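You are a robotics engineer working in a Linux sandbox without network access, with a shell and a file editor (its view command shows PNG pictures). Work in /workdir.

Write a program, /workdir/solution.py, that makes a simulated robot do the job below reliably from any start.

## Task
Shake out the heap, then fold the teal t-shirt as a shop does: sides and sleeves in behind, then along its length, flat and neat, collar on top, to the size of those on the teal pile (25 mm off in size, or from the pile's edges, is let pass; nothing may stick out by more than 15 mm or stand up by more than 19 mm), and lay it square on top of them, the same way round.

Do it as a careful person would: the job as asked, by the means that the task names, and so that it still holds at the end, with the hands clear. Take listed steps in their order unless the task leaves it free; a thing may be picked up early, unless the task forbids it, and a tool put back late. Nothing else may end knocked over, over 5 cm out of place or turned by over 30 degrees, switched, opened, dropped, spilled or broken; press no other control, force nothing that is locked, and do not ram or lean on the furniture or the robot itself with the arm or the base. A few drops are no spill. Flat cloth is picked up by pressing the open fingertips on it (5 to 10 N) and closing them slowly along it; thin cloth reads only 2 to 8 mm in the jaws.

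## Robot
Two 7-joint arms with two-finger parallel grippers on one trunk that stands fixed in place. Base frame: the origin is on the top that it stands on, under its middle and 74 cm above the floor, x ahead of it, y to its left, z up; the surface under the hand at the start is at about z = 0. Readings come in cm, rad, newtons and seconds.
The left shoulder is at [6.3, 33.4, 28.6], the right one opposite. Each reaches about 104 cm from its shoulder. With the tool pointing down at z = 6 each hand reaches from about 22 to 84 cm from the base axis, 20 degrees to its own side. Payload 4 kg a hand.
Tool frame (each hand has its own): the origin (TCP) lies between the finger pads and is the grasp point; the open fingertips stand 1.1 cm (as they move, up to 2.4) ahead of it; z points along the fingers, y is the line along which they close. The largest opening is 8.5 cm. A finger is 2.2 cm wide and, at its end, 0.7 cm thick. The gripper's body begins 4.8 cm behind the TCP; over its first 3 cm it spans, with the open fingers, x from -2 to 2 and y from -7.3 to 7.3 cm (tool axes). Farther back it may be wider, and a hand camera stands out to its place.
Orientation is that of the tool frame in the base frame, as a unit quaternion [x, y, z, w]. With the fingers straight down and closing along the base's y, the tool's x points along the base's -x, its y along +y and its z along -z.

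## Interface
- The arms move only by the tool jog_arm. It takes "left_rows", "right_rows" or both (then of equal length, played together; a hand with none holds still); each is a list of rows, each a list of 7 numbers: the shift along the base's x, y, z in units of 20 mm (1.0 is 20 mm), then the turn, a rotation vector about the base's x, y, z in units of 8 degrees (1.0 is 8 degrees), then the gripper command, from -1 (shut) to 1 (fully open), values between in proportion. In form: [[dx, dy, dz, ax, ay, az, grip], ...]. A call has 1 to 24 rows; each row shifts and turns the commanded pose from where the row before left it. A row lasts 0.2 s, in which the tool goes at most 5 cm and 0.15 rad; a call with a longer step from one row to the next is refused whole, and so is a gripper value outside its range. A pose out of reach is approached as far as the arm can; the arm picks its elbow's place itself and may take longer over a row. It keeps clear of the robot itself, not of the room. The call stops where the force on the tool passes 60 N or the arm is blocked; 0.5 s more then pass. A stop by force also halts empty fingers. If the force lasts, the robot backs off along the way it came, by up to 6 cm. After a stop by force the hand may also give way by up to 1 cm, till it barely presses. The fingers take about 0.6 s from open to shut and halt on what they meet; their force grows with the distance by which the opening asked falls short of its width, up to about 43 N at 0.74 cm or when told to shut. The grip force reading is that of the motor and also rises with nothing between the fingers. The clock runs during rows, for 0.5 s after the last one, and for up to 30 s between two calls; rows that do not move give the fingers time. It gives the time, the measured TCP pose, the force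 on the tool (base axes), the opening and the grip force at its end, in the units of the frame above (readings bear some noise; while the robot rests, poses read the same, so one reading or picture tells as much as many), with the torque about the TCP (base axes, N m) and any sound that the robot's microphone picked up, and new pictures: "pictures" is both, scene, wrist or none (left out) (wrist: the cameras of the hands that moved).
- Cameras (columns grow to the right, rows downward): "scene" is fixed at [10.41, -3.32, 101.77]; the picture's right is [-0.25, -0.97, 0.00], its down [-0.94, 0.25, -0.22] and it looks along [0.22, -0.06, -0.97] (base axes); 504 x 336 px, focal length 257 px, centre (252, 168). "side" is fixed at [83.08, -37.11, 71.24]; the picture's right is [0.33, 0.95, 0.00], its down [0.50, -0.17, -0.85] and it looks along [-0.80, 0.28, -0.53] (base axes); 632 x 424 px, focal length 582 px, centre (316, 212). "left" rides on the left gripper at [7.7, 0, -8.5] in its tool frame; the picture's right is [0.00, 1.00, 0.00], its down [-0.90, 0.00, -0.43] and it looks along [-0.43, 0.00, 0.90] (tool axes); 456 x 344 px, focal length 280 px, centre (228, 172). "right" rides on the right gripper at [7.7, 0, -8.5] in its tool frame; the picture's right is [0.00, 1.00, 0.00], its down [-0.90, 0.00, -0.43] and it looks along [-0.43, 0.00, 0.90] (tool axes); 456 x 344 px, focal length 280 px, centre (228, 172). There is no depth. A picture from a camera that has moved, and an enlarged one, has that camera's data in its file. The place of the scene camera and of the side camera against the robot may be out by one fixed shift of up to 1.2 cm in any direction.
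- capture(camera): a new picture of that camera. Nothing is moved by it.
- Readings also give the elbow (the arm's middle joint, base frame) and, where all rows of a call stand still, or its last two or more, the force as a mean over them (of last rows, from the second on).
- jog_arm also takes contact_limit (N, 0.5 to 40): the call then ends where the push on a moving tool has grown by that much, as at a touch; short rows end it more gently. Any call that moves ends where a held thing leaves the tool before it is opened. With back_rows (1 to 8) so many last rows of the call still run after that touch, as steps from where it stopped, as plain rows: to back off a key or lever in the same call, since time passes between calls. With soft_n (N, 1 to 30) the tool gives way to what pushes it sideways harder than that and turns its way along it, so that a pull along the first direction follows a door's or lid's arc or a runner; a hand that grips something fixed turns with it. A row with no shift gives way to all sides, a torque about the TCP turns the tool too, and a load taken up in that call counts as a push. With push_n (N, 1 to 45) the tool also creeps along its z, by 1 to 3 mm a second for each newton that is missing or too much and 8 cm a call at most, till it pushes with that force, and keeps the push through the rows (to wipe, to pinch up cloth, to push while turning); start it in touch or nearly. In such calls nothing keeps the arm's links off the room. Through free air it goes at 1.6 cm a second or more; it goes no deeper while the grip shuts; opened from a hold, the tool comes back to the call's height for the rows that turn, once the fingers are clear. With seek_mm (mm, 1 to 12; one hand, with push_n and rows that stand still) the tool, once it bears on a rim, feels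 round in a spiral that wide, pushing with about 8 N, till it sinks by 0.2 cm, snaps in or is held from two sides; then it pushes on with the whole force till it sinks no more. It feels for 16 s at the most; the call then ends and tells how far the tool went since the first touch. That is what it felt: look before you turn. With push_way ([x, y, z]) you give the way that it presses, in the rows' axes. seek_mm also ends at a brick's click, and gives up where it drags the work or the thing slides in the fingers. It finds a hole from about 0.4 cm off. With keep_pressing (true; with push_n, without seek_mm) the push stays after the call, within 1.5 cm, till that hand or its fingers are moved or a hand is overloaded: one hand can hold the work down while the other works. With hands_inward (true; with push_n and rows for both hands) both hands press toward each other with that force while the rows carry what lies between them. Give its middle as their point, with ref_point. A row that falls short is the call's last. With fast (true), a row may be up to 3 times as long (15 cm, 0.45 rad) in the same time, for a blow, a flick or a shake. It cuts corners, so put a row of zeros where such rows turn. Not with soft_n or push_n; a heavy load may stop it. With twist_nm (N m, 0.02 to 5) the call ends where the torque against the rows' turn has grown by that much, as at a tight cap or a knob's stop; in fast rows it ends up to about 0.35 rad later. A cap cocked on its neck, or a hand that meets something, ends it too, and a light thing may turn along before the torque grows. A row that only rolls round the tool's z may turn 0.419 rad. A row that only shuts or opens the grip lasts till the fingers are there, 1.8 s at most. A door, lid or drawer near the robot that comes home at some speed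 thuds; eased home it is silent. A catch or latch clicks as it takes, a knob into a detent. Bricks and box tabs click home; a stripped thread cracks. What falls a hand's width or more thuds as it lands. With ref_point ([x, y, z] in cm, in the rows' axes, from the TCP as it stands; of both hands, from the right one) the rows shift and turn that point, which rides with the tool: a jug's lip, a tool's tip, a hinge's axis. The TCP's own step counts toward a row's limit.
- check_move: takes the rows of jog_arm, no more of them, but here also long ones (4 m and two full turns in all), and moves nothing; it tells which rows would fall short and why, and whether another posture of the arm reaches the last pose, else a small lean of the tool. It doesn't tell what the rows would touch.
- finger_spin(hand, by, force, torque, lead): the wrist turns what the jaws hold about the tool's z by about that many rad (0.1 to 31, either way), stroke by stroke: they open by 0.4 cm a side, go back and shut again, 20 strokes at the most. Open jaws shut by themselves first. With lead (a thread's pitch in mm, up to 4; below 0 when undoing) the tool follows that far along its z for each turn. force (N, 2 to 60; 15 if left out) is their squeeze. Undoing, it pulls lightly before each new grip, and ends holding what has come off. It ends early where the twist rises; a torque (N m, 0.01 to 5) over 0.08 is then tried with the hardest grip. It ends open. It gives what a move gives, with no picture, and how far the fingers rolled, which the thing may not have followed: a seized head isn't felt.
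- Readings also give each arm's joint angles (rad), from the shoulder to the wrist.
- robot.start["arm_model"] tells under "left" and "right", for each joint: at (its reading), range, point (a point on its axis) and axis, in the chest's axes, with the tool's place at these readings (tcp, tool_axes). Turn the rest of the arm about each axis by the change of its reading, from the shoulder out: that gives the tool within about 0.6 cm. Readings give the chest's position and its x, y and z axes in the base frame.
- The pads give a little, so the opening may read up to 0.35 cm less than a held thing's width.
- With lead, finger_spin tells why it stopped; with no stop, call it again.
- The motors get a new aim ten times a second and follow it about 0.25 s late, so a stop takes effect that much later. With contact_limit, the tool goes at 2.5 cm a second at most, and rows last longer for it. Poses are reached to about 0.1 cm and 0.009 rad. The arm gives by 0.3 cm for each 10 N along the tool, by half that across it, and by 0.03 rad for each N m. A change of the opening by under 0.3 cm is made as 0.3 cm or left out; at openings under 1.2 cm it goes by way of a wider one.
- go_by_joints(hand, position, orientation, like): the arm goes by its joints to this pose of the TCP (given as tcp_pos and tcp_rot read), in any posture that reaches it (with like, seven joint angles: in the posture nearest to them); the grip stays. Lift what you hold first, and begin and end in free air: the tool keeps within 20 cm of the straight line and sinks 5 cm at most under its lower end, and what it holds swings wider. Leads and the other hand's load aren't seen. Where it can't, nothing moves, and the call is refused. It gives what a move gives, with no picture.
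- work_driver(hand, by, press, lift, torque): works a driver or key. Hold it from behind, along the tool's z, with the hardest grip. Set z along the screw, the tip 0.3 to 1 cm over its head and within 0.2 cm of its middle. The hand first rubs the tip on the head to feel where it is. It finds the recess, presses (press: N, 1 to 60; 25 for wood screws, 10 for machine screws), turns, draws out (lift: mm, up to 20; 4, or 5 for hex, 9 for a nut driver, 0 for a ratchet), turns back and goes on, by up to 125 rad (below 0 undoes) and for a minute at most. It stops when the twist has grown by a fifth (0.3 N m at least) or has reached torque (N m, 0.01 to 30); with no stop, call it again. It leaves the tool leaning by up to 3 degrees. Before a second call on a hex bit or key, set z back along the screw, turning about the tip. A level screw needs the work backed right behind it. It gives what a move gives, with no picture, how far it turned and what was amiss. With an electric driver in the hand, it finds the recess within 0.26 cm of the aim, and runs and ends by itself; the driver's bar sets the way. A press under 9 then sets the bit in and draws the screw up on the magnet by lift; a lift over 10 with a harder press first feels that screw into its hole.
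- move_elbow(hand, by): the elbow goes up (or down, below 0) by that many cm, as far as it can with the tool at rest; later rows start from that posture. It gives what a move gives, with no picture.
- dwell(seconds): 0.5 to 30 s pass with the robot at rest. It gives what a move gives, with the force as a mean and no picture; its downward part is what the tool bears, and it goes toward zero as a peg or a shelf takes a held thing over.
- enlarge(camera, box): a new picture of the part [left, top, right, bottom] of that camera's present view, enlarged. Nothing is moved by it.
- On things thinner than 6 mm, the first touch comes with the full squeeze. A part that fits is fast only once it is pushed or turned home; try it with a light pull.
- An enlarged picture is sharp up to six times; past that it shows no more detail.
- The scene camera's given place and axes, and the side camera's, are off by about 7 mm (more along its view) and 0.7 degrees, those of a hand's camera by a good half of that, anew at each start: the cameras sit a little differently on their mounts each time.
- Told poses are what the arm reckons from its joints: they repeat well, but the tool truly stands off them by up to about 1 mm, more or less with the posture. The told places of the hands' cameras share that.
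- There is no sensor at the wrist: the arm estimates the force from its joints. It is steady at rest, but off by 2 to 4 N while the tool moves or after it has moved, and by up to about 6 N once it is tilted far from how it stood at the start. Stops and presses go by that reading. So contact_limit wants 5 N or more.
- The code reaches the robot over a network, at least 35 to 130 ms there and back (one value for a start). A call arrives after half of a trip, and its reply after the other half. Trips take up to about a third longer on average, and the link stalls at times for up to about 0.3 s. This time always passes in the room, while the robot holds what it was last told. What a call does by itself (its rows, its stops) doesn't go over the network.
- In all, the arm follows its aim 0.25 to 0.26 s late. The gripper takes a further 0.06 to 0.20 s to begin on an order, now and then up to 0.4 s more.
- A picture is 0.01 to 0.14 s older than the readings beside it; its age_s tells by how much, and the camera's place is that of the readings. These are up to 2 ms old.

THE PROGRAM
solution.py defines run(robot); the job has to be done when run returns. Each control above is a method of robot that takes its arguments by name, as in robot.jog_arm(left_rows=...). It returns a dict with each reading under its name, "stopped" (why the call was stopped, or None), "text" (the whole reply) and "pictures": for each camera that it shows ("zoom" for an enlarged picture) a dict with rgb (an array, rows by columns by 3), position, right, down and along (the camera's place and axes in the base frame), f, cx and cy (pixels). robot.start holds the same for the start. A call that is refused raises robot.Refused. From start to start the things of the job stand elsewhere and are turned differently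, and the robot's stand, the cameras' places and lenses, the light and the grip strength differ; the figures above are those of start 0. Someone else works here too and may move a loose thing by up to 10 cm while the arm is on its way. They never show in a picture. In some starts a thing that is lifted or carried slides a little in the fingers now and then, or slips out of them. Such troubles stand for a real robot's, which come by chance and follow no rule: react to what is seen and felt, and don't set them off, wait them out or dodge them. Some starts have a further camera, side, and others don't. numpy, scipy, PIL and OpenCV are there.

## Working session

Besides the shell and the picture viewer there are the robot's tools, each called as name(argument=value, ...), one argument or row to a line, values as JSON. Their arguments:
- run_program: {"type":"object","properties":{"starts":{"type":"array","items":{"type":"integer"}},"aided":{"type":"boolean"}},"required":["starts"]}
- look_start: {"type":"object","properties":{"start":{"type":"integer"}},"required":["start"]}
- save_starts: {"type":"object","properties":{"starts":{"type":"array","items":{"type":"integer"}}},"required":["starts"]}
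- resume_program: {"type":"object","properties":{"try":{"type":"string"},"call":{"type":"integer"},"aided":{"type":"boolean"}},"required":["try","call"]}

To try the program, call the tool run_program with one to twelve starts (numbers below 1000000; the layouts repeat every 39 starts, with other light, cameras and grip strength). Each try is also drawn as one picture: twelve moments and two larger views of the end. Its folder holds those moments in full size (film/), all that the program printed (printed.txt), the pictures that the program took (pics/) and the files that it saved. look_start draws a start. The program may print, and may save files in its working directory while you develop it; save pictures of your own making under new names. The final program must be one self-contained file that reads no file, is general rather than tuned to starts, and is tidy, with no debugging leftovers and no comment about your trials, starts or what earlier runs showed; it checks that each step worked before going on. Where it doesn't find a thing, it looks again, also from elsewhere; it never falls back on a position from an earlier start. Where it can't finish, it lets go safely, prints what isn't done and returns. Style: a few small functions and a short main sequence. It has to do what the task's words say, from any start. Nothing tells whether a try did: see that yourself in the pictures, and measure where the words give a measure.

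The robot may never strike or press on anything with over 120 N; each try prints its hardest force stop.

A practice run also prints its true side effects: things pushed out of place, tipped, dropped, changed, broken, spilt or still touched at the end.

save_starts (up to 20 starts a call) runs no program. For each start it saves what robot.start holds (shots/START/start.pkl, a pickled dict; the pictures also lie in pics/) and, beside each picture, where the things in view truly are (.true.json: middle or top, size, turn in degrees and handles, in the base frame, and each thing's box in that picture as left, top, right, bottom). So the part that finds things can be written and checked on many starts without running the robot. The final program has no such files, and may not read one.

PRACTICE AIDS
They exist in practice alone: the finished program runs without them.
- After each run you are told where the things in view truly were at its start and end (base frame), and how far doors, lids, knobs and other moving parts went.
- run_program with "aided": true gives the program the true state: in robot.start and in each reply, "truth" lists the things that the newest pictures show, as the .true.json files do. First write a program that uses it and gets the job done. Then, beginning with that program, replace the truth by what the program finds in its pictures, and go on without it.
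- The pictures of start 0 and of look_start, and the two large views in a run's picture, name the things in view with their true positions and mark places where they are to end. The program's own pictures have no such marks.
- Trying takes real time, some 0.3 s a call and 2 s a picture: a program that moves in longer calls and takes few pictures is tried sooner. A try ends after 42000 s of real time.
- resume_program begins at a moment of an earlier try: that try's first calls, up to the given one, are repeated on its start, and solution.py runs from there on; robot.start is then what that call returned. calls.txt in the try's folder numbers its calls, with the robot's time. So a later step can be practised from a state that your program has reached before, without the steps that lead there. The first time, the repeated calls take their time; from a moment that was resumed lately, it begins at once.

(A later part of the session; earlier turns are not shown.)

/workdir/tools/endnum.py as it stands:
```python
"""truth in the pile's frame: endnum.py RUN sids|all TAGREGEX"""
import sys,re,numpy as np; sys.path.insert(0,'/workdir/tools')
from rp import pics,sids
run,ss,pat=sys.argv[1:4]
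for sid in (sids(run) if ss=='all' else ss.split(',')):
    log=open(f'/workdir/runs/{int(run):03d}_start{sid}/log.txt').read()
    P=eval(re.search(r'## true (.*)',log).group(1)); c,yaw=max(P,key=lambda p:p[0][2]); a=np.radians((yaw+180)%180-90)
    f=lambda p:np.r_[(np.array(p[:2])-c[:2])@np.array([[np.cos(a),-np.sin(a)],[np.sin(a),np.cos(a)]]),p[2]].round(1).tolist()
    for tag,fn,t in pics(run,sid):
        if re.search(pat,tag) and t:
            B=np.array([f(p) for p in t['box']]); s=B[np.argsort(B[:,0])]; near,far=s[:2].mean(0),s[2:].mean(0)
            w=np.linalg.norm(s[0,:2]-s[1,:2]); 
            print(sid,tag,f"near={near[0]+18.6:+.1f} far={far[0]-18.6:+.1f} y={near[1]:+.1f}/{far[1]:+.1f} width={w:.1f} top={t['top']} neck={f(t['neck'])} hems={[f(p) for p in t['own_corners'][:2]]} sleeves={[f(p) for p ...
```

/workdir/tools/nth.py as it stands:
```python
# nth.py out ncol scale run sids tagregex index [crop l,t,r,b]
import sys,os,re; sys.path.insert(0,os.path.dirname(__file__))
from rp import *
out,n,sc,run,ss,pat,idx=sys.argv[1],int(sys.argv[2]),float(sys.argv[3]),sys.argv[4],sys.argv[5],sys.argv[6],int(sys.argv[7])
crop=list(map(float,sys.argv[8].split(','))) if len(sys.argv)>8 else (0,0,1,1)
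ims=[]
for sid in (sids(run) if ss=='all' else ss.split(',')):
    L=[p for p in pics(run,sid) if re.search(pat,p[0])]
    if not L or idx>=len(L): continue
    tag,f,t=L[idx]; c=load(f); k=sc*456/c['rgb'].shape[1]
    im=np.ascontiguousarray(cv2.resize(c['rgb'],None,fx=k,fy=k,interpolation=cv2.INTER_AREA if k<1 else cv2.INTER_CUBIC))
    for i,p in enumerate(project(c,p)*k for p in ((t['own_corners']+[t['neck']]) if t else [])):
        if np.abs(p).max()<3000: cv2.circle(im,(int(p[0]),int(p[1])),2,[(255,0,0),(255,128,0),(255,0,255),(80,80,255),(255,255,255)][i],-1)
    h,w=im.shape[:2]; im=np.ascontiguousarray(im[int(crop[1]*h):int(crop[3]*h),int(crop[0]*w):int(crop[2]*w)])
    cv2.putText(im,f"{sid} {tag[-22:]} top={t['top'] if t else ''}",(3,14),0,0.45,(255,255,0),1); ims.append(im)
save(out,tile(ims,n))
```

run_program(
  starts=[0,19,21,12,2,7,25,8,6,13,23,30],
  aided=true,
)

```text
start 0: the program ran to its end; ended at 330 s after 149 calls; force stops 0; side effects: none; picture: runs/017_start0/film.png
truly, at the start (base frame, cm): teal t-shirt middle [18.2, -11.7, 4.4], its own corners (two of the hem, then the upper outer ends) [[27.6, -12.3, 0.4], [16.8, -13.4, 0.2], [28.1, -0.2, 1.2], [24.0, -18.6, 0.1]], the middle of its top edge [7.7, -6.9, 0.4], 12% lying open; folded teal t-shirt middle [36.9, 24.4, 2.9], turned 90.0 degrees; folded teal t-shirt middle [35.1, 25.3, 0.9], turned 87.0 degrees
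truly, at the end (base frame, cm): teal t-shirt middle [35.6, 24.2, 4.9], its own corners (two of the hem, then the upper outer ends) [[22.1, 10.3, 3.4], [24.2, 39.7, 4.4], [24.9, 36.9, 5.2], [25.1, 22.7, 4.8]], the middle of its top edge [17.4, 23.0, 1.7], 33% lying open; folded teal t-shirt middle [36.9, 24.4, 2.9], turned 90.0 degrees; folded teal t-shirt middle [35.1, 25.3, 0.9], turned 87.0 degrees

start 19: the program ran to its end; ended at 264 s after 99 calls; force stops 0; side effects: none; picture: runs/017_start19/film.png
truly, at the start (base frame, cm): teal t-shirt middle [17.0, 4.4, 4.4], its own corners (two of the hem, then the upper outer ends) [[26.3, 2.4, 0.4], [15.5, 2.9, 0.2], [28.5, 14.4, 1.2], [21.8, -3.3, 0.1]], the middle of its top edge [7.4, 10.7, 0.4], 12% lying open; folded teal t-shirt middle [41.4, 40.4, 2.9], turned 93.0 degrees; folded teal t-shirt middle [39.7, 40.7, 0.9], turned 91.0 degrees
truly, at the end (base frame, cm): teal t-shirt middle [26.7, -18.6, 0.7], its own corners (two of the hem, then the upper outer ends) [[21.2, 17.7, 0.9], [34.7, 16.5, 2.5], [22.6, -35.6, 2.3], [33.3, -35.4, 1.4]], the middle of its top edge [26.4, -49.2, 0.2], 51% lying open; folded teal t-shirt middle [41.4, 40.4, 2.9], turned 93.0 degrees; folded teal t-shirt middle [39.7, 40.7, 0.9], turned 91.0 degrees
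trouble the left hand did not get to its place

start 21: the program ran to its end; ended at 287 s after 117 calls; force stops 0; side effects: run shirt is still touched; picture: runs/017_start21/film.png
truly, at the start (base frame, cm): teal t-shirt middle [22.0, -16.5, 4.4], its own corners (two of the hem, then the upper outer ends) [[31.3, -18.2, 0.4], [20.5, -18.1, 0.2], [33.1, -6.2, 1.2], [27.1, -24.1, 0.1]], the middle of its top edge [12.2, -10.5, 0.4], 12% lying open; folded teal t-shirt middle [39.0, 20.0, 2.9], turned 86.0 degrees
truly, at the end (base frame, cm): teal t-shirt middle [40.9, -15.6, 1.2], its own corners (two of the hem, then the upper outer ends) [[32.3, -27.1, 1.4], [52.7, -25.0, 1.2], [44.1, -24.0, 2.4], [45.3, -21.6, 0.5]], the middle of its top edge [39.2, -34.8, 0.2], 29% lying open; folded teal t-shirt middle [39.0, 20.0, 2.9], turned 86.0 degrees; folded teal t-shirt middle [37.4, 21.4, 0.9], turned 83.0 degrees
trouble stopped in row 7 (left hand): the held thing left the tool; the commanded pose is now the measured one

start 12: the program ran to its end; ended at 267 s after 102 calls; force stops 0; side effects: run shirt is still touched; picture: runs/017_start12/film.png
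truly, at the start (base frame, cm): teal t-shirt middle [25.8, -6.4, 4.4], its own corners (two of the hem, then the upper outer ends) [[35.2, -5.4, 0.4], [24.8, -8.4, 0.2], [33.5, 6.6, 1.2], [32.8, -12.3, 0.1]], the middle of its top edge [14.7, -3.5, 0.4], 12% lying open; folded teal t-shirt middle [40.0, 30.3, 2.9], turned 93.0 degrees; folded teal t-shirt middle [38.3, 30.8, 0.9], turned 90.0 degrees
truly, at the end (base frame, cm): teal t-shirt middle [40.6, -3.9, 4.2], its own corners (two of the hem, then the upper outer ends) [[34.5, -2.3, 19.9], [53.4, -4.9, 20.0], [38.7, -10.7, 2.3], [46.4, -9.7, 1.3]], the middle of its top edge [38.4, -23.2, 0.2], 27% lying open; folded teal t-shirt middle [40.0, 30.3, 2.9], turned 93.0 degrees; folded teal t-shirt middle [38.3, 30.8, 0.9], turned 90.0 degrees
trouble the collar does not lie open

start 2: the program ran to its end; ended at 342 s after 151 calls; force stops 0; side effects: none; picture: runs/017_start2/film.png
truly, at the start (base frame, cm): teal t-shirt middle [21.3, 5.7, 4.4], its own corners (two of the hem, then the upper outer ends) [[30.7, 6.4, 0.4], [20.2, 3.8, 0.2], [29.5, 18.5, 1.2], [28.1, -0.4, 0.1]], the middle of its top edge [10.3, 9.0, 0.4], 12% lying open; folded teal t-shirt middle [46.4, 39.9, 2.9], turned 94.0 degrees; folded teal t-shirt middle [44.7, 40.2, 0.9], turned 91.0 degrees
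truly, at the end (base frame, cm): teal t-shirt middle [47.6, 38.9, 5.0], its own corners (two of the hem, then the upper outer ends) [[32.8, 26.1, 4.6], [35.5, 52.8, 4.1], [38.3, 38.5, 5.4], [41.8, 35.8, 4.4]], the middle of its top edge [29.4, 34.1, 4.1], 33% lying open; folded teal t-shirt middle [46.4, 39.9, 2.9], turned 94.0 degrees; folded teal t-shirt middle [44.7, 40.2, 0.9], turned 91.0 degrees

start 7: the program ran to its end; ended at 442 s after 175 calls; force stops 0; side effects: none; picture: runs/017_start7/film.png
truly, at the start (base frame, cm): teal t-shirt middle [21.0, -4.1, 4.4], its own corners (two of the hem, then the upper outer ends) [[30.4, -3.1, 0.4], [19.9, -6.0, 0.2], [28.8, 8.9, 1.2], [27.9, -10.0, 0.1]], the middle of its top edge [9.8, -1.0, 0.4], 12% lying open; folded teal t-shirt middle [44.4, 30.3, 2.9], turned 96.0 degrees; folded teal t-shirt middle [42.8, 30.3, 0.9], turned 93.0 degrees
truly, at the end (base frame, cm): teal t-shirt middle [43.0, 30.3, 5.0], its own corners (two of the hem, then the upper outer ends) [[26.9, 13.3, 0.2], [27.5, 43.9, 0.4], [37.5, 38.8, 4.4], [35.4, 16.8, 5.9]], the middle of its top edge [30.5, 28.8, 5.7], 30% lying open; folded teal t-shirt middle [44.5, 30.3, 2.9], turned 96.0 degrees; folded teal t-shirt middle [42.8, 30.3, 0.9], turned 93.0 degrees

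start 25: the program ran to its end; ended at 380 s after 158 calls; force stops 0; side effects: none; picture: runs/017_start25/film.png
truly, at the start (base frame, cm): teal t-shirt middle [48.2, -13.9, 4.4], its own corners (two of the hem, then the upper outer ends) [[49.0, -23.2, 0.3], [46.4, -12.8, 0.2], [60.7, -21.9, 1.2], [42.3, -20.7, 0.1]], the middle of its top edge [51.4, -2.9, 0.5], 12% lying open
truly, at the end (base frame, cm): teal t-shirt middle [43.8, 34.6, 4.8], its own corners (two of the hem, then the upper outer ends) [[33.7, 19.7, 1.2], [32.7, 47.6, 4.2], [33.7, 36.9, 5.0], [34.4, 32.0, 4.6]], the middle of its top edge [23.8, 32.6, 3.4], 34% lying open

start 8: the program ran to its end; ended at 289 s after 112 calls; force stops 0; side effects: run shirt is still touched; picture: runs/017_start8/film.png
truly, at the start (base frame, cm): teal t-shirt middle [57.8, -12.2, 4.4], its own corners (two of the hem, then the upper outer ends) [[57.0, -2.8, 0.3], [59.6, -13.2, 0.2], [45.2, -4.1, 1.2], [63.7, -5.3, 0.1]], the middle of its top edge [54.6, -23.1, 0.5], 12% lying open
truly, at the end (base frame, cm): teal t-shirt middle [38.8, -5.3, 4.2], its own corners (two of the hem, then the upper outer ends) [[31.2, -3.6, 18.0], [49.7, -7.5, 19.2], [31.8, -12.7, 4.4], [42.9, -11.8, 0.5]], the middle of its top edge [35.0, -24.7, 0.2], 28% lying open; folded teal t-shirt middle [49.7, 36.6, 2.9], turned 91.0 degrees
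truly, parts that move: brown carton back bottom flap turns from 90 (shut) to 0 (open) degrees: 0 at the start, 0 to 0 on the way, 0 at the end; brown carton left bottom flap turns from 90 (shut) to 0 (open) degrees: 0 at the start, 0 to 0 on the way, 0 at the end; brown carton front bottom flap turns from 90 (shut) to 0 (open) degrees: 0 at the start, 0 to 0 on the way, 0 at the end
trouble the collar does not lie open

start 6: the program ran to its end; ended at 390 s after 168 calls; force stops 0; side effects: none; picture: runs/017_start6/film.png
truly, at the start (base frame, cm): teal t-shirt middle [25.0, 5.4, 4.4], its own corners (two of the hem, then the upper outer ends) [[34.4, 5.2, 0.4], [23.7, 3.6, 0.2], [34.3, 17.3, 1.2], [31.2, -1.3, 0.1]], the middle of its top edge [14.3, 9.6, 0.4], 12% lying open; folded teal t-shirt middle [52.2, 39.5, 2.9], turned 91.0 degrees; folded teal t-shirt middle [50.4, 40.1, 0.9], turned 89.0 degrees
truly, at the end (base frame, cm): teal t-shirt middle [52.2, 38.7, 4.8], its own corners (two of the hem, then the upper outer ends) [[43.9, 26.1, 4.2], [44.7, 52.7, 4.2], [41.5, 38.3, 4.2], [41.9, 34.9, 4.0]], the middle of its top edge [32.9, 38.4, 1.3], 35% lying open

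start 13: the program ran to its end; ended at 399 s after 166 calls; force stops 0; side effects: none; picture: runs/017_start13/film.png
truly, at the start (base frame, cm): teal t-shirt middle [53.2, -28.8, 4.4], its own corners (two of the hem, then the upper outer ends) [[54.0, -38.2, 0.3], [51.4, -27.8, 0.2], [65.8, -36.9, 1.2], [47.3, -35.7, 0.1]], the middle of its top edge [56.4, -17.9, 0.5], 12% lying open; folded teal t-shirt middle [49.8, 22.4, 2.9], turned 97.0 degrees; folded teal t-shirt middle [48.1, 22.3, 0.9], turned 94.0 degrees
truly, at the end (base frame, cm): teal t-shirt middle [46.2, 21.5, 4.3], its own corners (two of the hem, then the upper outer ends) [[40.1, 1.4, 0.7], [36.8, 38.9, 0.1], [31.2, 31.0, 3.1], [35.6, 11.7, 4.3]], the middle of its top edge [29.2, 17.7, 0.2], 37% lying open; folded teal t-shirt middle [49.8, 22.4, 2.9], turned 97.0 degrees; folded teal t-shirt middle [48.1, 22.3, 0.9], turned 94.0 degrees

start 23: the program ran to its end; ended at 371 s after 156 calls; force stops 0; side effects: none; picture: runs/017_start23/film.png
truly, at the start (base frame, cm): teal t-shirt middle [34.7, -15.7, 4.4], its own corners (two of the hem, then the upper outer ends) [[43.9, -17.9, 0.4], [33.1, -17.2, 0.2], [46.5, -6.2, 1.2], [39.3, -23.6, 0.1]], the middle of its top edge [25.3, -9.1, 0.4], 12% lying open; folded teal t-shirt middle [50.3, 20.2, 2.9], turned 92.0 degrees; folded teal t-shirt middle [48.5, 20.8, 0.9], turned 89.0 degrees
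truly, at the end (base frame, cm): teal t-shirt middle [50.3, 19.3, 4.9], its own corners (two of the hem, then the upper outer ends) [[42.3, 5.4, 1.7], [36.9, 32.5, 4.3], [39.8, 20.1, 5.8], [42.7, 19.9, 6.1]], the middle of its top edge [31.7, 15.8, 4.0], 33% lying open; folded teal t-shirt middle [50.3, 20.2, 2.9], turned 92.0 degrees; folded teal t-shirt middle [48.5, 20.8, 0.9], turned 89.0 degrees

start 30: the program ran to its end; ended at 372 s after 162 calls; force stops 0; side effects: none; picture: runs/017_start30/film.png
truly, at the start (base frame, cm): teal t-shirt middle [28.5, -6.2, 4.4], its own corners (two of the hem, then the upper outer ends) [[37.6, -3.8, 0.4], [27.8, -8.3, 0.2], [34.3, 7.8, 1.2], [36.2, -11.0, 0.1]], the middle of its top edge [17.1, -4.9, 0.4], 12% lying open; folded teal t-shirt middle [48.3, 29.9, 2.9], turned 81.0 degrees; folded teal t-shirt middle [46.9, 31.1, 0.9], turned 79.0 degrees
truly, at the end (base frame, cm): teal t-shirt middle [46.7, 29.9, 4.8], its own corners (two of the hem, then the upper outer ends) [[31.9, 19.2, 4.1], [36.2, 43.3, 4.3], [36.0, 37.3, 5.4], [37.3, 24.2, 5.0]], the middle of its top edge [28.5, 31.6, 1.2], 35% lying open; folded teal t-shirt middle [48.4, 30.0, 2.9], turned 81.0 degrees
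```

```bash
cd /workdir; python tools/endnum.py 17 0,2,7,25,6,13,23,30 '^(end0|pat0|again0)'; python tools/nth.py view/a.png 4 0.85 17 0,2,7,25,6,13,23,30 '^end1_left' 0
```

```text
0 end0_left near=+0.5 far=-3.5 y=-1.5/+0.3 width=29.2 top=7.6 neck=[-19.6, -1.4, 1.7] hems=[[-14.8, -14.0, 3.5], [-12.7, 15.2, 4.3]] sleeves=[[-12.0, 12.4, 5.4], [-11.7, -1.7, 4.9]]
0 pat0_left near=+0.5 far=-3.4 y=-1.5/+0.5 width=29.2 top=7.0 neck=[-19.5, -1.4, 1.7] hems=[[-14.8, -14.1, 3.4], [-12.7, 15.3, 4.4]] sleeves=[[-12.0, 12.5, 5.2], [-11.8, -1.7, 4.8]]
2 end0_left near=+2.6 far=-1.9 y=-3.0/-0.2 width=28.4 top=8.4 neck=[-17.4, -4.7, 4.1] hems=[[-14.5, -12.6, 5.0], [-10.1, 13.4, 4.3]] sleeves=[[-8.2, -0.7, 5.4], [-5.0, -3.8, 4.4]]
2 pat0_left near=+2.7 far=-1.6 y=-2.9/-0.5 width=28.5 top=7.7 neck=[-17.4, -4.6, 4.1] hems=[[-14.5, -12.8, 4.6], [-10.0, 13.6, 4.1]] sleeves=[[-8.2, -0.8, 5.4], [-4.9, -3.8, 4.4]]
7 end0_left near=+9.8 far=+2.8 y=+2.8/-0.1 width=34.7 top=9.7 neck=[-13.2, -0.8, 4.1] hems=[[-7.1, -13.6, 4.2], [-6.4, 18.9, 0.2]] sleeves=[[0.3, 3.9, 4.4], [-4.3, -5.6, 4.8]]
7 again0_left near=+0.2 far=-5.4 y=+0.8/+0.0 width=34.1 top=8.6 neck=[-14.0, -0.0, 5.7] hems=[[-19.2, -15.1, 0.2], [-15.4, 15.3, 0.4]] sleeves=[[-6.0, 9.2, 4.4], [-10.4, -12.5, 5.9]]
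25 end0_left near=+1.4 far=-1.1 y=-1.4/+0.6 width=29.3 top=7.5 neck=[-19.2, -2.3, 3.4] hems=[[-9.3, -15.0, 1.5], [-10.3, 12.8, 4.3]] sleeves=[[-9.3, 2.0, 5.0], [-8.5, -2.9, 4.6]]
25 pat0_left near=+1.6 far=-1.1 y=-1.2/+0.6 width=29.3 top=7.2 neck=[-19.2, -2.3, 3.4] hems=[[-9.3, -15.2, 1.2], [-10.3, 12.7, 4.2]] sleeves=[[-9.3, 2.0, 5.0], [-8.6, -2.9, 4.6]]
6 end0_left near=+1.6 far=-2.0 y=-0.8/+0.1 width=31.8 top=7.9 neck=[-19.3, -0.8, 1.3] hems=[[-8.5, -13.1, 4.3], [-7.3, 13.0, 4.2]] sleeves=[[-10.7, -1.0, 4.2], [-10.4, -4.4, 4.0]]
6 pat0_left near=+1.6 far=-1.8 y=-0.8/+0.2 width=31.8 top=7.3 neck=[-19.3, -0.8, 1.3] hems=[[-8.5, -13.3, 4.2], [-7.3, 13.3, 4.2]] sleeves=[[-10.7, -1.0, 4.2], [-10.4, -4.4, 4.0]]
13 end0_left near=+0.4 far=-3.3 y=-1.0/-0.5 width=32.4 top=7.3 neck=[-19.6, -0.5, 1.3] hems=[[-11.5, -16.5, 0.4], [-11.6, 17.6, 1.3]] sleeves=[[-10.8, 2.5, 4.8], [-12.5, -3.0, 4.0]]
13 again0_left near=+1.8 far=-5.2 y=-1.0/-0.8 width=42.7 top=7.3 neck=[-21.0, -2.2, 0.2] hems=[[-12.2, -19.7, 0.7], [-10.9, 18.0, 0.1]] sleeves=[[-17.4, 10.8, 3.1], [-15.4, -8.9, 4.3]]
23 end0_left near=+2.6 far=-2.9 y=-1.2/-1.2 width=31.5 top=8.0 neck=[-18.8, -3.7, 3.9] hems=[[-7.8, -14.9, 2.0], [-13.0, 12.7, 4.4]] sleeves=[[-10.4, 0.3, 5.9], [-7.6, -0.0, 6.1]]
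23 pat0_left near=+2.3 far=-2.7 y=-1.2/-1.2 width=31.4 top=7.3 neck=[-18.7, -3.7, 4.0] hems=[[-8.5, -14.5, 1.7], [-13.0, 12.8, 4.3]] sleeves=[[-10.5, 0.3, 5.8], [-7.6, -0.0, 6.1]]
30 end0_left near=+1.2 far=-1.7 y=-1.2/-0.3 width=29.6 top=7.4 neck=[-19.3, -0.7, 2.7] hems=[[-9.2, -11.9, 5.2], [-10.6, 10.4, 4.8]] sleeves=[[-7.2, -1.0, 5.8], [-9.2, -3.9, 4.5]]
30 again0_left near=+1.5 far=-3.1 y=-1.3/-0.2 width=35.0 top=7.1 neck=[-19.8, -1.4, 1.2] hems=[[-14.5, -13.1, 4.1], [-14.0, 11.3, 4.3]] sleeves=[[-13.3, 5.4, 5.4], [-10.0, -7.4, 5.0]]
```

View /workdir/view/a.png

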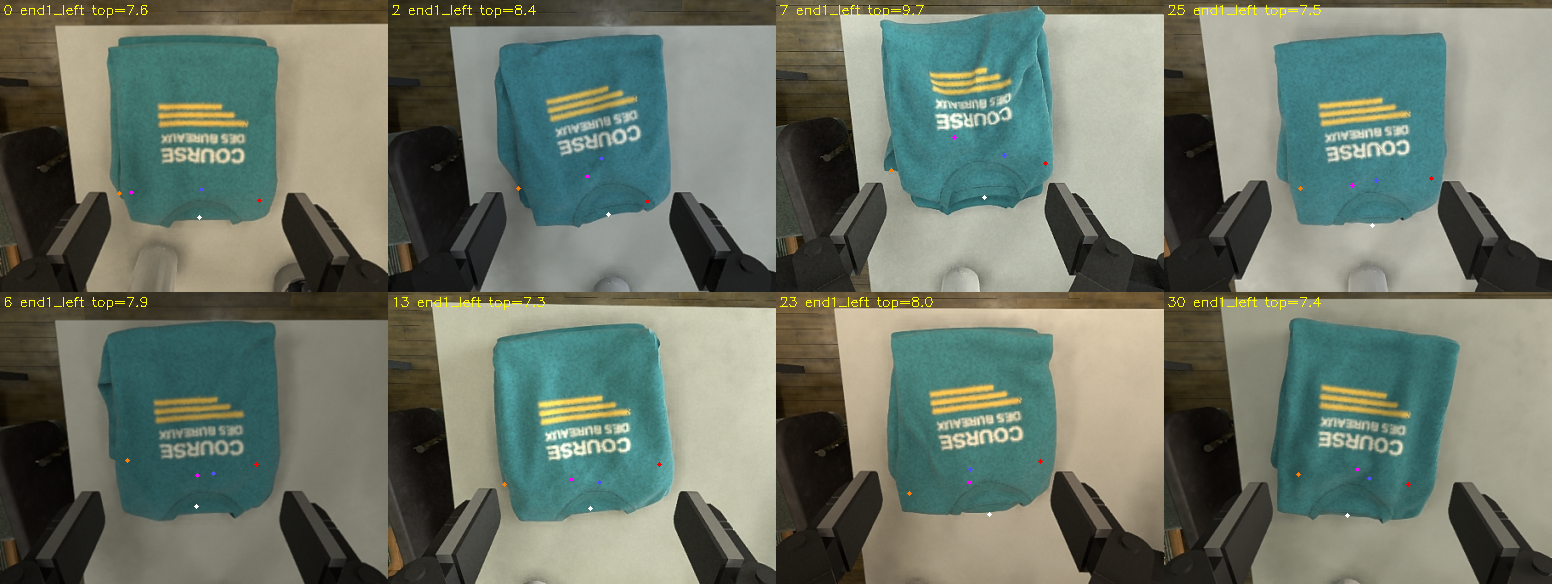

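```bash
cd /workdir; python tools/nth.py view/a.png 4 0.85 17 0,2,7,25,6,13,23,30 '^endlow' 0 0,0.15,1,0.75; python tools/rp.py view/b.png 5 0.68 raw 17 0,2,7,25,6,13,23,30 '^(lifted|over|laying|put|end)_side'; for s in 0 19 21 12 2 7 25 8 6 13 23 30; do echo "== $s"; grep -E '^## (took|strip|packet|half)' runs/017_start$s/log.txt | tail -n +4 | cut -c4-150; done
```

```text
== 0
took widths=[32.0, 32.0] forces=[42.7, 42.7]
half near=[-12.6, -16.4] grips=[[14.1, 27.9], [66.4, 18.8]]
took widths=[20.0, 20.0] forces=[43.1, 42.9]
strip widths=[25.9, 26.6, 26.8, 21.2, 29.0, 29.2] mids=[0.4, 0.4, 0.1, 3.8, -0.1, -0.4]
took widths=[36.0, 28.0] forces=[36.2, 41.1]
packet box={middle=[38.0, -12.0, 0.0] heading=83.02 length=36.77 width=30.68}
took widths=[64.0, 60.0] forces=[16.2, 25.9]
== 19
took widths=[32.0, 36.0] forces=[31.6, 31.5]
half near=[-14.1, -17.0] grips=[[17.1, 32.4], [66.6, 18.6]]
took widths=[32.0, 21.0] forces=[30.9, 30.6]
strip widths=[26.1, 26.2, 26.8, 13.3, 27.4, 27.1] mids=[-0.6, -0.7, -0.7, 5.8, -1.6, -1.8]
== 21
took widths=[31.0, 37.0] forces=[40.3, 39.9]
half near=[-14.5, -18.4] grips=[[14.6, 28.9], [66.0, 18.4]]
took widths=[28.0, 19.0] forces=[39.8, 39.6]
strip widths=[27.8, 28.3, 28.0, 16.6, 29.6, 29.3] mids=[-0.5, -0.5, -0.8, 5.0, -2.0, -2.2]
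took widths=[19.0, 15.0] forces=[39.8, 40.3]
took widths=[28.0, 25.0] forces=[39.9, 39.9]
packet box={middle=[40.7, -18.0, 0.0] heading=84.29 length=37.08 width=30.66}
== 12
took widths=[29.0, 33.0] forces=[36.0, 36.3]
half near=[-13.7, -16.7] grips=[[17.1, 30.4], [65.7, 18.7]]
took widths=[36.0, 23.0] forces=[35.4, 35.6]
strip widths=[25.3, 25.9, 26.2, 19.3, 27.4, 27.1] mids=[-0.7, -0.7, -0.8, 2.7, -1.5, -1.7]
took widths=[44.0, 44.0] forces=[36.2, 35.6]
== 2
took widths=[32.0, 35.0] forces=[18.9, 23.7]
half near=[-14.2, -17.0] grips=[[18.3, 32.9], [65.8, 18.9]]
took widths=[24.0, 24.0] forces=[23.2, 29.8]
strip widths=[26.8, 27.4, 27.7, 15.4, 28.9, 28.9] mids=[-0.5, -0.5, -0.8, 5.1, -1.5, -1.9]
took widths=[51.0, 24.0] forces=[29.7, 29.9]
packet box={middle=[37.0, -11.3, 0.0] heading=83.83 length=35.16 width=29.87}
took widths=[81.0, 81.0] forces=[22.0, 20.5]
== 7
took widths=[19.0, 29.0] forces=[30.7, 27.7]
took widths=[36.0, 29.0] forces=[30.7, 27.8]
half near=[-13.5, -16.5] grips=[[17.8, 32.6], [65.1, 17.4]]
took widths=[24.0, 19.0] forces=[30.7, 30.8]
strip widths=[26.8, 26.8, 27.7, 28.3, 29.3, 29.8] mids=[0.3, 0.1, -0.0, -1.1, -0.9, -1.2]
took widths=[53.0, 31.0] forces=[30.9, 30.8]
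packet box={middle=[40.4, -4.4, 0.0] heading=84.43 length=35.2 width=31.14}
took widths=[60.0, 77.0] forces=[20.7, 20.7]
took widths=[29.0, 48.0] forces=[30.8, 31.2]
== 25
took widths=[29.0, 32.0] forces=[25.9, 25.7]
half near=[-14.5, -18.6] grips=[[18.3, 32.7], [67.1, 18.3]]
took widths=[21.0, 21.0] forces=[21.3, 24.5]
strip widths=[28.1, 28.6, 28.9, 15.7, 29.2, 29.5] mids=[-0.1, -0.5, -0.8, 4.9, -2.2, -2.5]
took widths=[32.0, 25.0] forces=[17.9, 25.5]
packet box={middle=[41.7, -7.9, 0.0] heading=83.39 length=37.02 width=30.99}
took widths=[61.0, 55.0] forces=[25.8, 25.8]
== 8
took widths=[23.0, 20.0] forces=[24.4, 24.8]
took widths=[43.0, 36.0] forces=[16.4, 24.6]
half near=[-14.6, -19.0] grips=[[18.8, 33.4], [66.3, 18.6]]
took widths=[40.0, 23.0] forces=[24.8, 20.0]
strip widths=[25.7, 26.6, 20.5, 27.0, 26.7, 26.3] mids=[-1.3, -1.4, 1.4, -2.7, -3.0, -3.6]
took widths=[85.0, 40.0] forces=[25.0, 24.9]
== 6
took widths=[24.0, 32.0] forces=[29.4, 34.9]
took widths=[32.0, 32.0] forces=[34.6, 35.2]
half near=[-14.4, -16.8] grips=[[18.2, 33.0], [66.0, 19.5]]
took widths=[28.0, 24.0] forces=[34.6, 34.9]
strip widths=[28.0, 27.7, 27.7, 17.2, 29.2, 29.5] mids=[-0.4, -0.8, -0.9, 4.2, -1.5, -1.7]
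took widths=[28.0, 17.0] forces=[34.7, 28.2]
took widths=[28.0, 17.0] forces=[35.3, 26.1]
took widths=[28.0, 17.0] forces=[35.1, 34.9]
packet box={middle=[39.0, -9.6, 0.0] heading=85.71 length=38.81 width=31.02}
took widths=[73.0, 59.0] forces=[22.5, 24.4]
== 13
took widths=[36.0, 36.0] forces=[26.1, 35.4]
half near=[-14.2, -17.0] grips=[[18.4, 33.1], [66.6, 19.2]]
took widths=[24.0, 24.0] forces=[23.2, 31.2]
strip widths=[26.7, 27.2, 27.4, 21.0, 27.7, 27.7] mids=[-0.5, -0.2, -0.3, 2.8, -1.1, -1.3]
took widths=[32.0, 60.0] forces=[36.0, 18.8]
packet box={middle=[41.8, -15.3, 0.0] heading=88.67 length=37.59 width=29.15}
took widths=[52.0, 44.0] forces=[35.6, 35.9]
took widths=[24.0, 48.0] forces=[23.6, 35.5]
== 23
took widths=[36.0, 36.0] forces=[19.6, 17.7]
half near=[-14.2, -18.7] grips=[[18.8, 33.1], [67.0, 17.6]]
took widths=[24.0, 20.0] forces=[25.2, 26.2]
strip widths=[26.9, 26.6, 26.9, 27.5, 27.2, 27.2] mids=[0.1, -0.3, -0.4, -1.5, -2.2, -2.8]
took widths=[36.0, 24.0] forces=[27.4, 24.2]
packet box={middle=[43.4, -19.4, 0.0] heading=89.27 length=36.1 width=28.49}
took widths=[72.0, 48.0] forces=[24.8, 26.7]
== 30
took widths=[32.0, 32.0] forces=[38.2, 37.9]
half near=[-14.8, -17.3] grips=[[18.4, 32.5], [66.1, 19.0]]
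took widths=[32.0, 20.0] forces=[35.9, 37.5]
strip widths=[27.8, 27.8, 27.8, 28.3, 28.0, 27.4] mids=[-0.4, -0.6, -0.6, -1.6, -1.7, -2.0]
took widths=[27.0, 48.0] forces=[38.1, 37.8]
packet box={middle=[43.1, -8.4, 0.0] heading=86.42 length=36.98 width=29.7}
took widths=[83.0, 71.0] forces=[35.0, 33.9]
took widths=[65.0, 59.0] forces=[22.9, 38.5]
```

View /workdir/view/a.png

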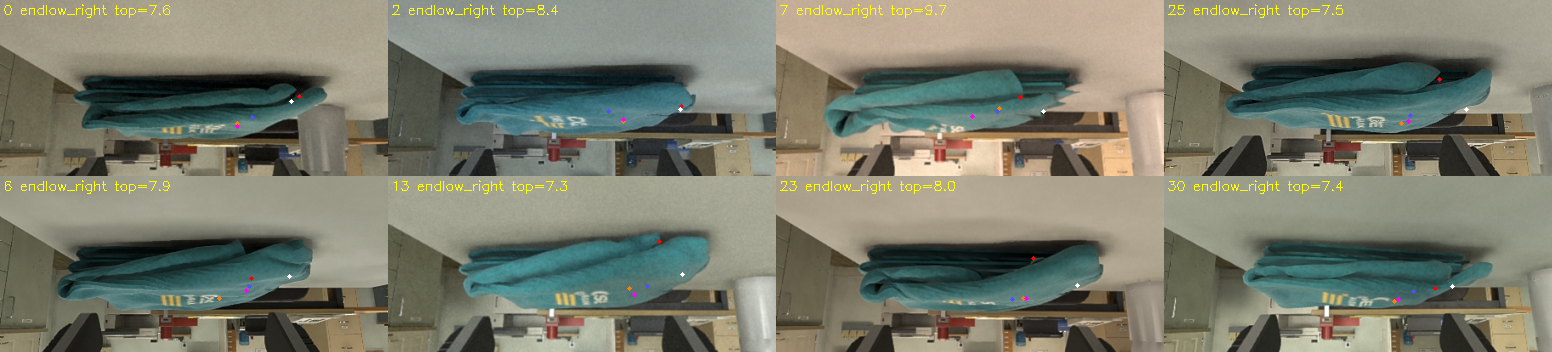

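View /workdir/view/b.png

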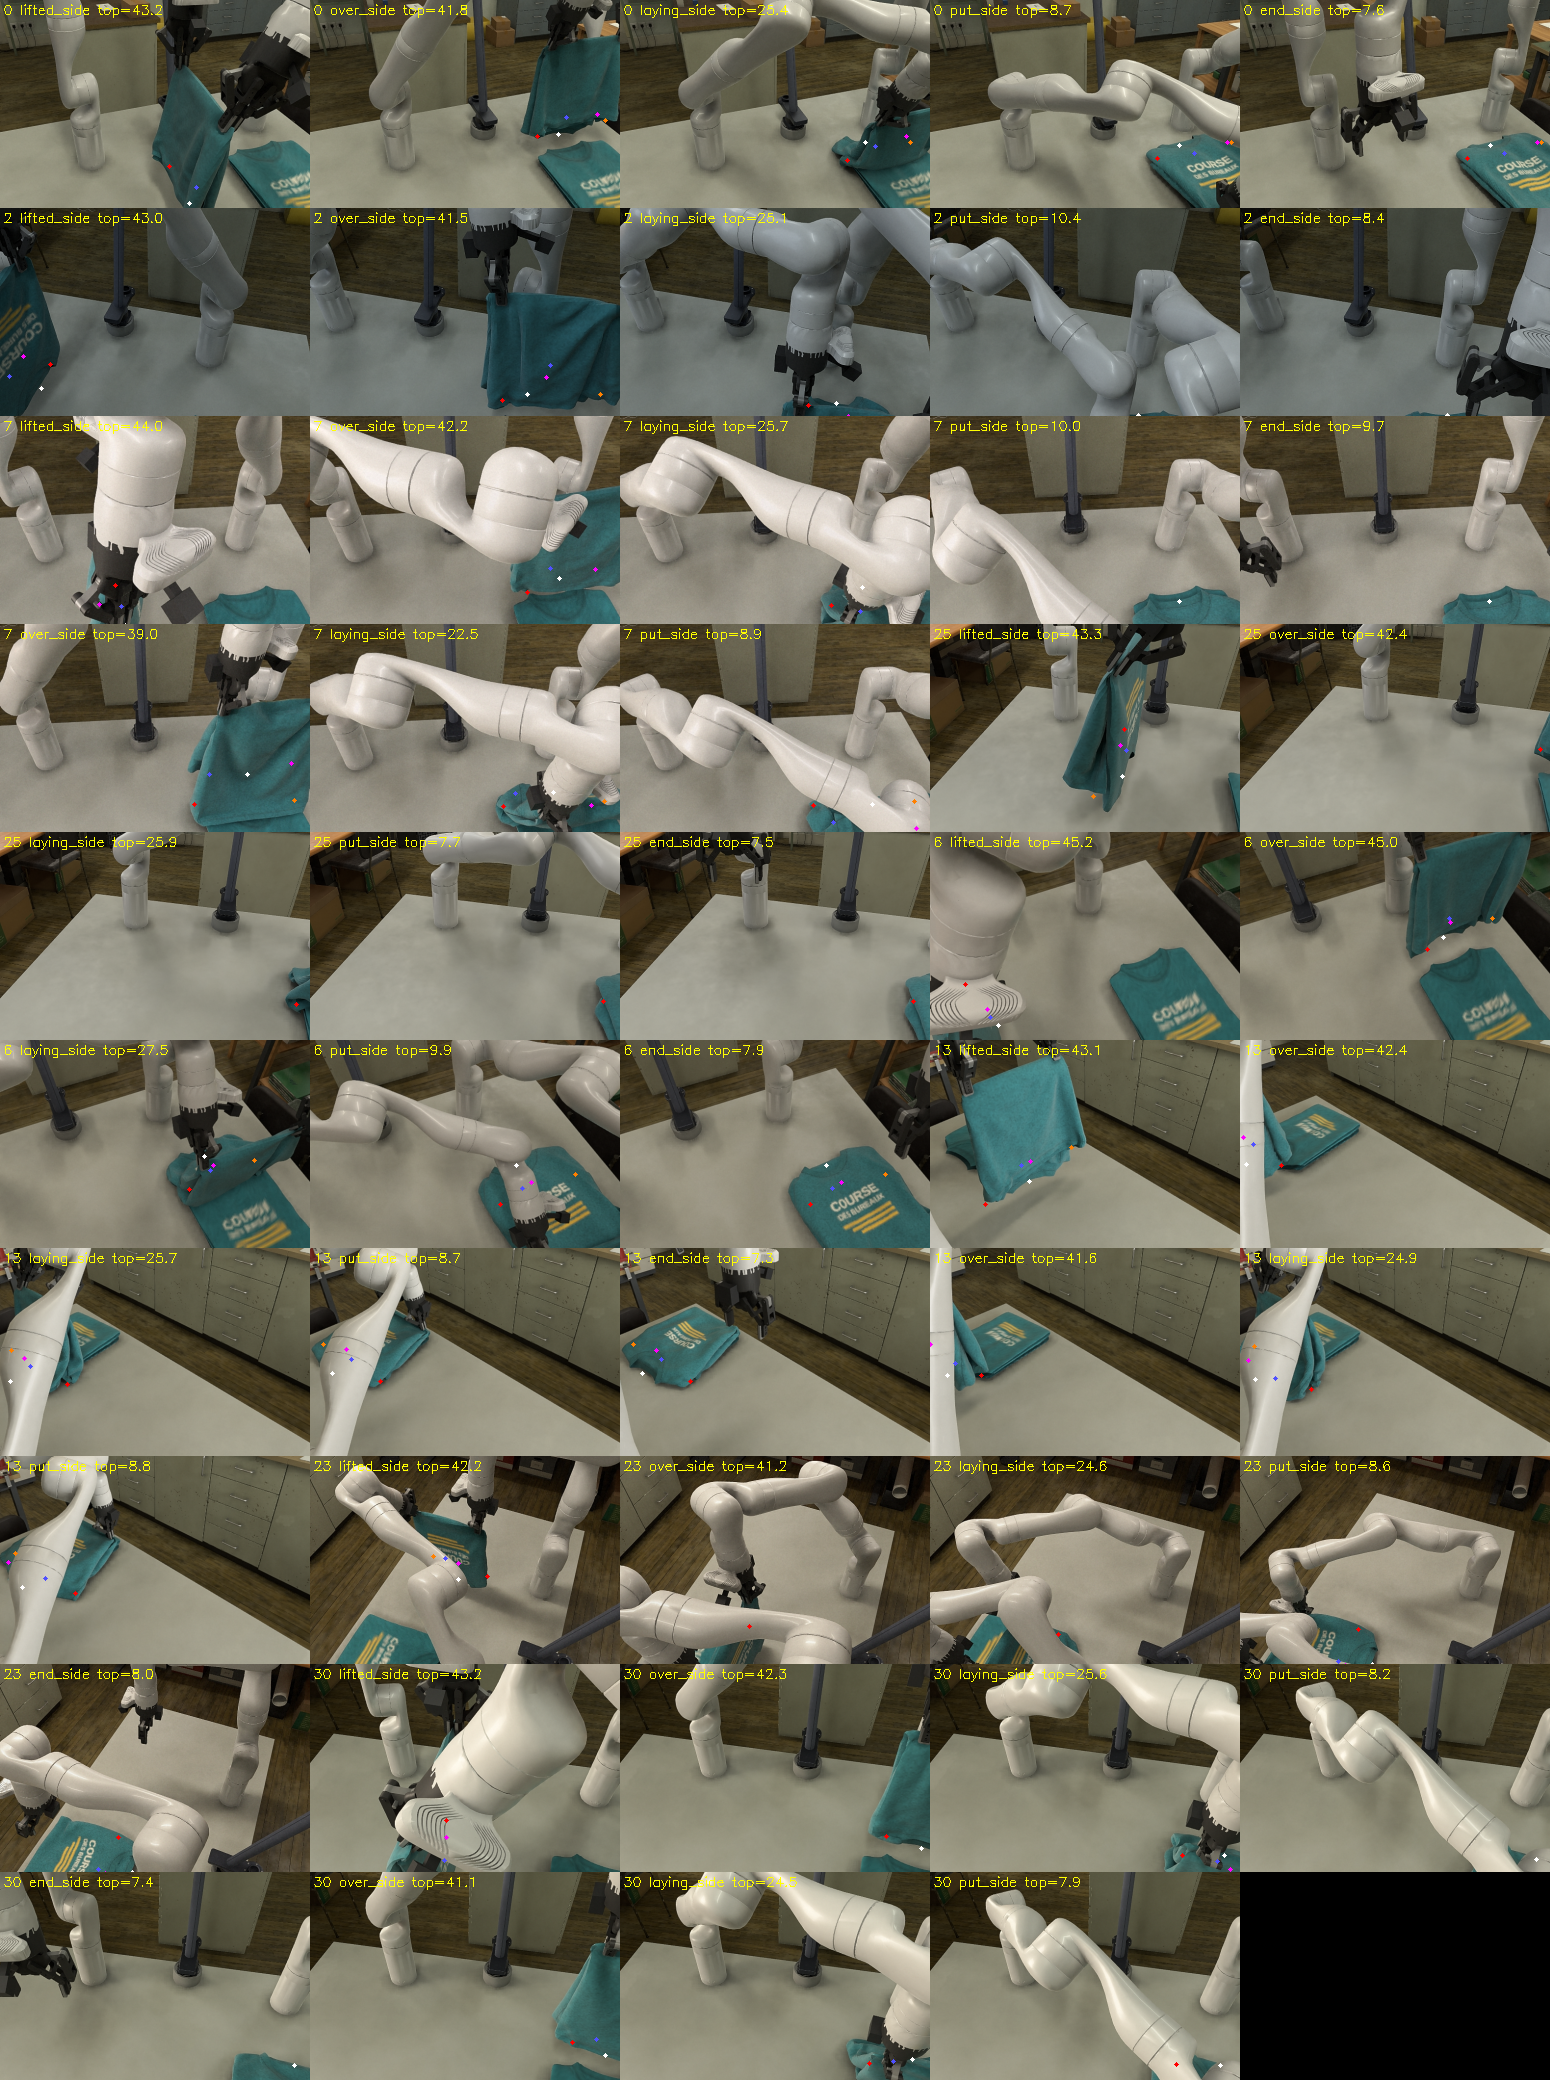

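```bash
cd /workdir; cat > tools/hang.py <<'EOF'
"""hem corners, sleeves, neck relative to the hands while the packet hangs: hang.py RUN sids"""
import sys,re,json,numpy as np
run,ss=sys.argv[1:3]; pat=sys.argv[3] if len(sys.argv)>3 else 'foldgrip_left|lifted|over_scene|laying|put_left'
for sid in ss.split(','):
    print('==',sid); last=None
    for l in open(f'/workdir/runs/{int(run):03d}_start{sid}/log.txt'):
        m=re.findall(r'\| (\[.*?\]) F',l)
        if len(m)==2: last=np.array([json.loads(x) for x in m])
        if 'PIC end0' in l: break
        m=re.match(r'\d+ PIC (\S+) (\[\[.*?\]\]) neck (\[.*?\])',l)
        if m and re.search(pat,m.group(1)):
            o=last.mean(0); v=last[0]-last[1]; v[2]=0; v/=np.linalg.norm(v); e=np.array([v[1],-v[0],0])
            f=lambda p:np.round([(p-o)@e,(p-o)@v,p[2]-o[2]],1).tolist()
            P=np.array(json.loads(m.group(2))+[json.loads(m.group(3))])
            print(f'{m.group(1):14s} span {np.linalg.norm(last[0]-last[1]):.1f} z {o[2]:.1f} hems',f(P[0]),f(P[1]),'sleeves',f(P[2]),f(P[3]),'neck',f(P[4]))
EOF
python tools/hang.py 17 0,2,7,25,6,13,23,30
```

```text
== 0
foldgrip_left  span 24.3 z 3.3 hems [25.1, -6.6, 0.5] [26.1, 9.4, -0.1] sleeves [22.0, 10.2, -2.4] [16.8, 8.5, -2.8] neck [31.3, -0.1, -3.1]
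lifted_side    span 24.7 z 43.5 hems [2.8, -12.2, -32.5] [4.6, 11.9, -30.3] sleeves [2.6, 10.0, -28.4] [0.0, 1.1, -27.8] neck [0.2, -1.9, -37.4]
over_scene     span 24.5 z 42.3 hems [-0.3, -12.5, -33.1] [1.6, 13.8, -30.9] sleeves [-0.4, 11.5, -29.0] [-1.9, -0.9, -28.7] neck [-3.0, -1.8, -37.1]
laying_side    span 24.8 z 25.7 hems [-12.7, -12.7, -25.5] [-12.3, 13.8, -23.8] sleeves [-13.6, 12.1, -21.4] [-12.5, -1.9, -21.7] neck [-18.9, -1.0, -25.5]
put_left       span 24.6 z 9.0 hems [-29.1, -14.5, -5.5] [-27.9, 14.8, -4.7] sleeves [-27.1, 12.0, -3.6] [-26.4, -2.1, -4.1] neck [-34.3, -2.0, -7.3]
== 2
foldgrip_left  span 22.6 z 3.3 hems [22.8, -9.1, -0.6] [20.7, 6.2, -0.2] sleeves [13.0, -7.6, -2.1] [15.1, 3.5, -2.8] neck [28.3, -3.6, -3.1]
lifted_side    span 23.1 z 41.5 hems [0.9, -9.9, -33.6] [4.1, 12.7, -26.4] sleeves [1.2, -3.5, -22.6] [-0.9, 3.6, -20.7] neck [-0.8, -2.6, -34.3]
over_scene     span 23.4 z 40.2 hems [1.8, -8.6, -33.5] [-0.9, 14.3, -26.9] sleeves [-1.4, 0.9, -24.9] [-2.6, 1.3, -21.4] neck [-1.8, -2.2, -34.1]
laying_side    span 23.0 z 23.8 hems [-14.0, -10.6, -23.3] [-10.1, 12.6, -21.6] sleeves [-10.6, 0.1, -18.5] [-7.4, -2.8, -19.4] neck [-16.6, -2.9, -23.6]
put_left       span 23.1 z 9.0 hems [-25.4, -15.4, -4.0] [-24.0, 10.9, -4.7] sleeves [-20.4, -2.9, -3.6] [-16.9, -5.6, -4.6] neck [-29.3, -7.8, -4.9]
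== 7
foldgrip_left  span 25.6 z 2.6 hems [21.3, -8.1, 1.0] [25.0, 9.4, 2.7] sleeves [14.0, -1.9, -0.2] [18.1, 5.2, -1.9] neck [30.6, -2.5, -2.4]
lifted_side    span 25.9 z 42.6 hems [6.2, -9.4, -28.5] [5.8, 15.5, -28.0] sleeves [7.2, 1.6, -18.4] [3.1, 0.2, -21.6] neck [3.0, -0.5, -32.2]
over_scene     span 26.6 z 40.8 hems [3.1, -11.3, -30.7] [2.8, 17.1, -29.2] sleeves [4.7, 4.1, -21.8] [0.4, -4.7, -25.4] neck [-1.4, 0.1, -33.0]
laying_side    span 26.1 z 24.7 hems [-10.1, -12.5, -20.6] [-4.5, 17.6, -24.5] sleeves [-0.2, 3.8, -19.5] [-7.3, -5.2, -20.6] neck [-16.0, -0.3, -23.7]
put_left       span 26.8 z 9.0 hems [-21.4, -14.8, -4.8] [-22.1, 17.7, -8.8] sleeves [-14.7, 3.1, -4.6] [-18.9, -6.7, -4.2] neck [-28.1, -2.2, -4.9]
== 25
foldgrip_left  span 24.6 z 3.4 hems [27.9, -9.8, -2.7] [23.6, 13.9, -2.7] sleeves [17.3, -5.9, -1.3] [18.0, 2.9, -2.3] neck [31.9, -2.6, -3.2]
lifted_side    span 24.9 z 43.5 hems [2.4, -14.7, -30.8] [3.3, 13.7, -28.8] sleeves [1.2, -2.1, -26.8] [-0.6, 0.2, -26.1] neck [-0.0, -3.2, -38.2]
over_scene     span 25.1 z 42.6 hems [2.0, -15.6, -30.8] [-0.7, 14.3, -29.4] sleeves [-1.3, 0.9, -28.5] [-1.7, -1.0, -26.7] neck [-1.7, -2.1, -38.0]
laying_side    span 25.0 z 26.2 hems [-7.3, -15.1, -26.0] [-12.9, 11.6, -22.1] sleeves [-11.7, 1.5, -22.0] [-10.0, -4.1, -22.2] neck [-18.4, -2.8, -26.0]
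put_left       span 25.0 z 8.1 hems [-23.7, -17.6, -6.7] [-26.8, 9.9, -3.8] sleeves [-25.0, -0.7, -2.9] [-24.1, -5.4, -3.1] neck [-34.6, -5.4, -5.1]
== 6
foldgrip_left  span 25.1 z 3.7 hems [25.5, -6.4, -2.0] [25.1, 11.9, -1.8] sleeves [19.5, -5.3, -2.1] [19.2, 5.4, -2.9] neck [32.8, 0.9, -3.5]
lifted_side    span 25.6 z 45.3 hems [4.4, -10.1, -29.8] [6.1, 12.8, -28.7] sleeves [0.2, -0.7, -28.7] [-0.1, 1.8, -27.6] neck [0.4, 0.1, -38.8]
over_scene     span 26.2 z 44.9 hems [5.8, -10.3, -29.1] [2.4, 13.1, -29.6] sleeves [-0.5, -0.1, -29.5] [-1.1, -0.3, -28.1] neck [-1.5, -0.5, -38.6]
laying_side    span 25.6 z 27.8 hems [-4.5, -11.3, -23.3] [-7.0, 12.6, -23.6] sleeves [-9.6, -0.8, -23.8] [-8.3, -2.6, -23.7] neck [-15.8, -0.2, -27.6]
put_left       span 25.7 z 9.9 hems [-20.5, -14.9, -5.6] [-22.1, 11.1, -5.7] sleeves [-24.0, -3.2, -5.6] [-23.3, -6.6, -5.9] neck [-32.6, -3.8, -8.6]
== 13
foldgrip_left  span 24.1 z 3.4 hems [27.3, -8.0, -0.6] [28.0, 8.7, -2.2] sleeves [18.1, -3.5, -0.6] [18.6, 6.4, -2.1] neck [33.0, 0.2, -3.2]
lifted_side    span 24.7 z 43.7 hems [2.1, -15.9, -31.9] [4.6, 14.4, -30.0] sleeves [3.2, -0.7, -26.3] [-0.4, -1.6, -29.4] neck [-0.3, 0.2, -37.8]
over_scene     span 24.4 z 42.9 hems [0.8, -16.4, -32.1] [0.9, 16.5, -31.0] sleeves [-0.7, 1.9, -29.1] [-0.2, -3.0, -30.0] neck [-3.5, -0.1, -38.0]
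laying_side    span 24.6 z 26.0 hems [-7.0, -16.8, -25.7] [-9.5, 15.8, -25.4] sleeves [-10.6, 2.2, -21.6] [-11.5, -3.1, -22.0] neck [-18.7, 0.0, -25.7]
put_left       span 24.5 z 9.2 hems [-24.1, -17.9, -8.8] [-27.2, 16.2, -7.8] sleeves [-24.9, 1.2, -4.3] [-26.2, -4.5, -5.1] neck [-33.7, -2.6, -7.9]
== 23
foldgrip_left  span 22.9 z 3.6 hems [18.1, -11.7, 0.5] [25.0, 0.3, -1.5] sleeves [17.4, -7.8, -2.1] [16.6, 4.1, -2.5] neck [30.2, -4.3, -3.4]
lifted_side    span 23.5 z 42.7 hems [3.9, -15.7, -33.2] [4.6, 9.3, -30.5] sleeves [1.2, -3.7, -25.8] [0.6, 1.7, -24.1] neck [0.2, -3.4, -36.1]
over_scene     span 23.2 z 41.8 hems [4.3, -15.4, -33.5] [-0.4, 11.4, -32.0] sleeves [-2.0, -0.3, -28.3] [-2.4, 1.0, -25.1] neck [-2.9, -3.4, -36.2]
laying_side    span 23.2 z 25.1 hems [-10.1, -14.5, -21.2] [-15.4, 11.2, -22.2] sleeves [-13.5, -0.3, -19.6] [-12.0, 0.2, -19.0] neck [-17.5, -3.2, -24.9]
put_left       span 23.3 z 9.2 hems [-21.3, -16.4, -7.1] [-28.7, 10.8, -4.8] sleeves [-25.0, -1.3, -3.3] [-22.2, -1.4, -3.1] neck [-33.2, -6.0, -5.3]
== 30
foldgrip_left  span 22.5 z 3.4 hems [26.0, -6.7, -0.9] [25.0, 7.9, -2.3] sleeves [17.3, -5.0, -2.3] [17.3, 5.4, -2.4] neck [31.3, 0.9, -3.2]
lifted_side    span 22.8 z 43.1 hems [2.7, -10.8, -30.0] [2.9, 10.0, -28.9] sleeves [0.5, -3.1, -24.3] [0.1, 1.2, -26.8] neck [-1.0, -0.0, -37.7]
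over_scene     span 23.1 z 42.1 hems [3.6, -10.2, -29.9] [-0.1, 10.0, -29.9] sleeves [-0.6, -1.0, -25.9] [-1.5, 0.1, -27.6] neck [-1.8, 0.4, -38.1]
laying_side    span 22.8 z 25.5 hems [-10.2, -12.1, -21.4] [-11.2, 10.0, -21.2] sleeves [-10.4, -0.4, -20.7] [-12.1, -3.4, -21.5] neck [-17.1, -0.6, -25.3]
put_left       span 22.8 z 8.2 hems [-23.2, -13.5, -2.9] [-26.0, 8.6, -3.5] sleeves [-22.3, -2.3, -2.3] [-24.0, -5.4, -3.7] neck [-34.3, -2.5, -5.9]
```

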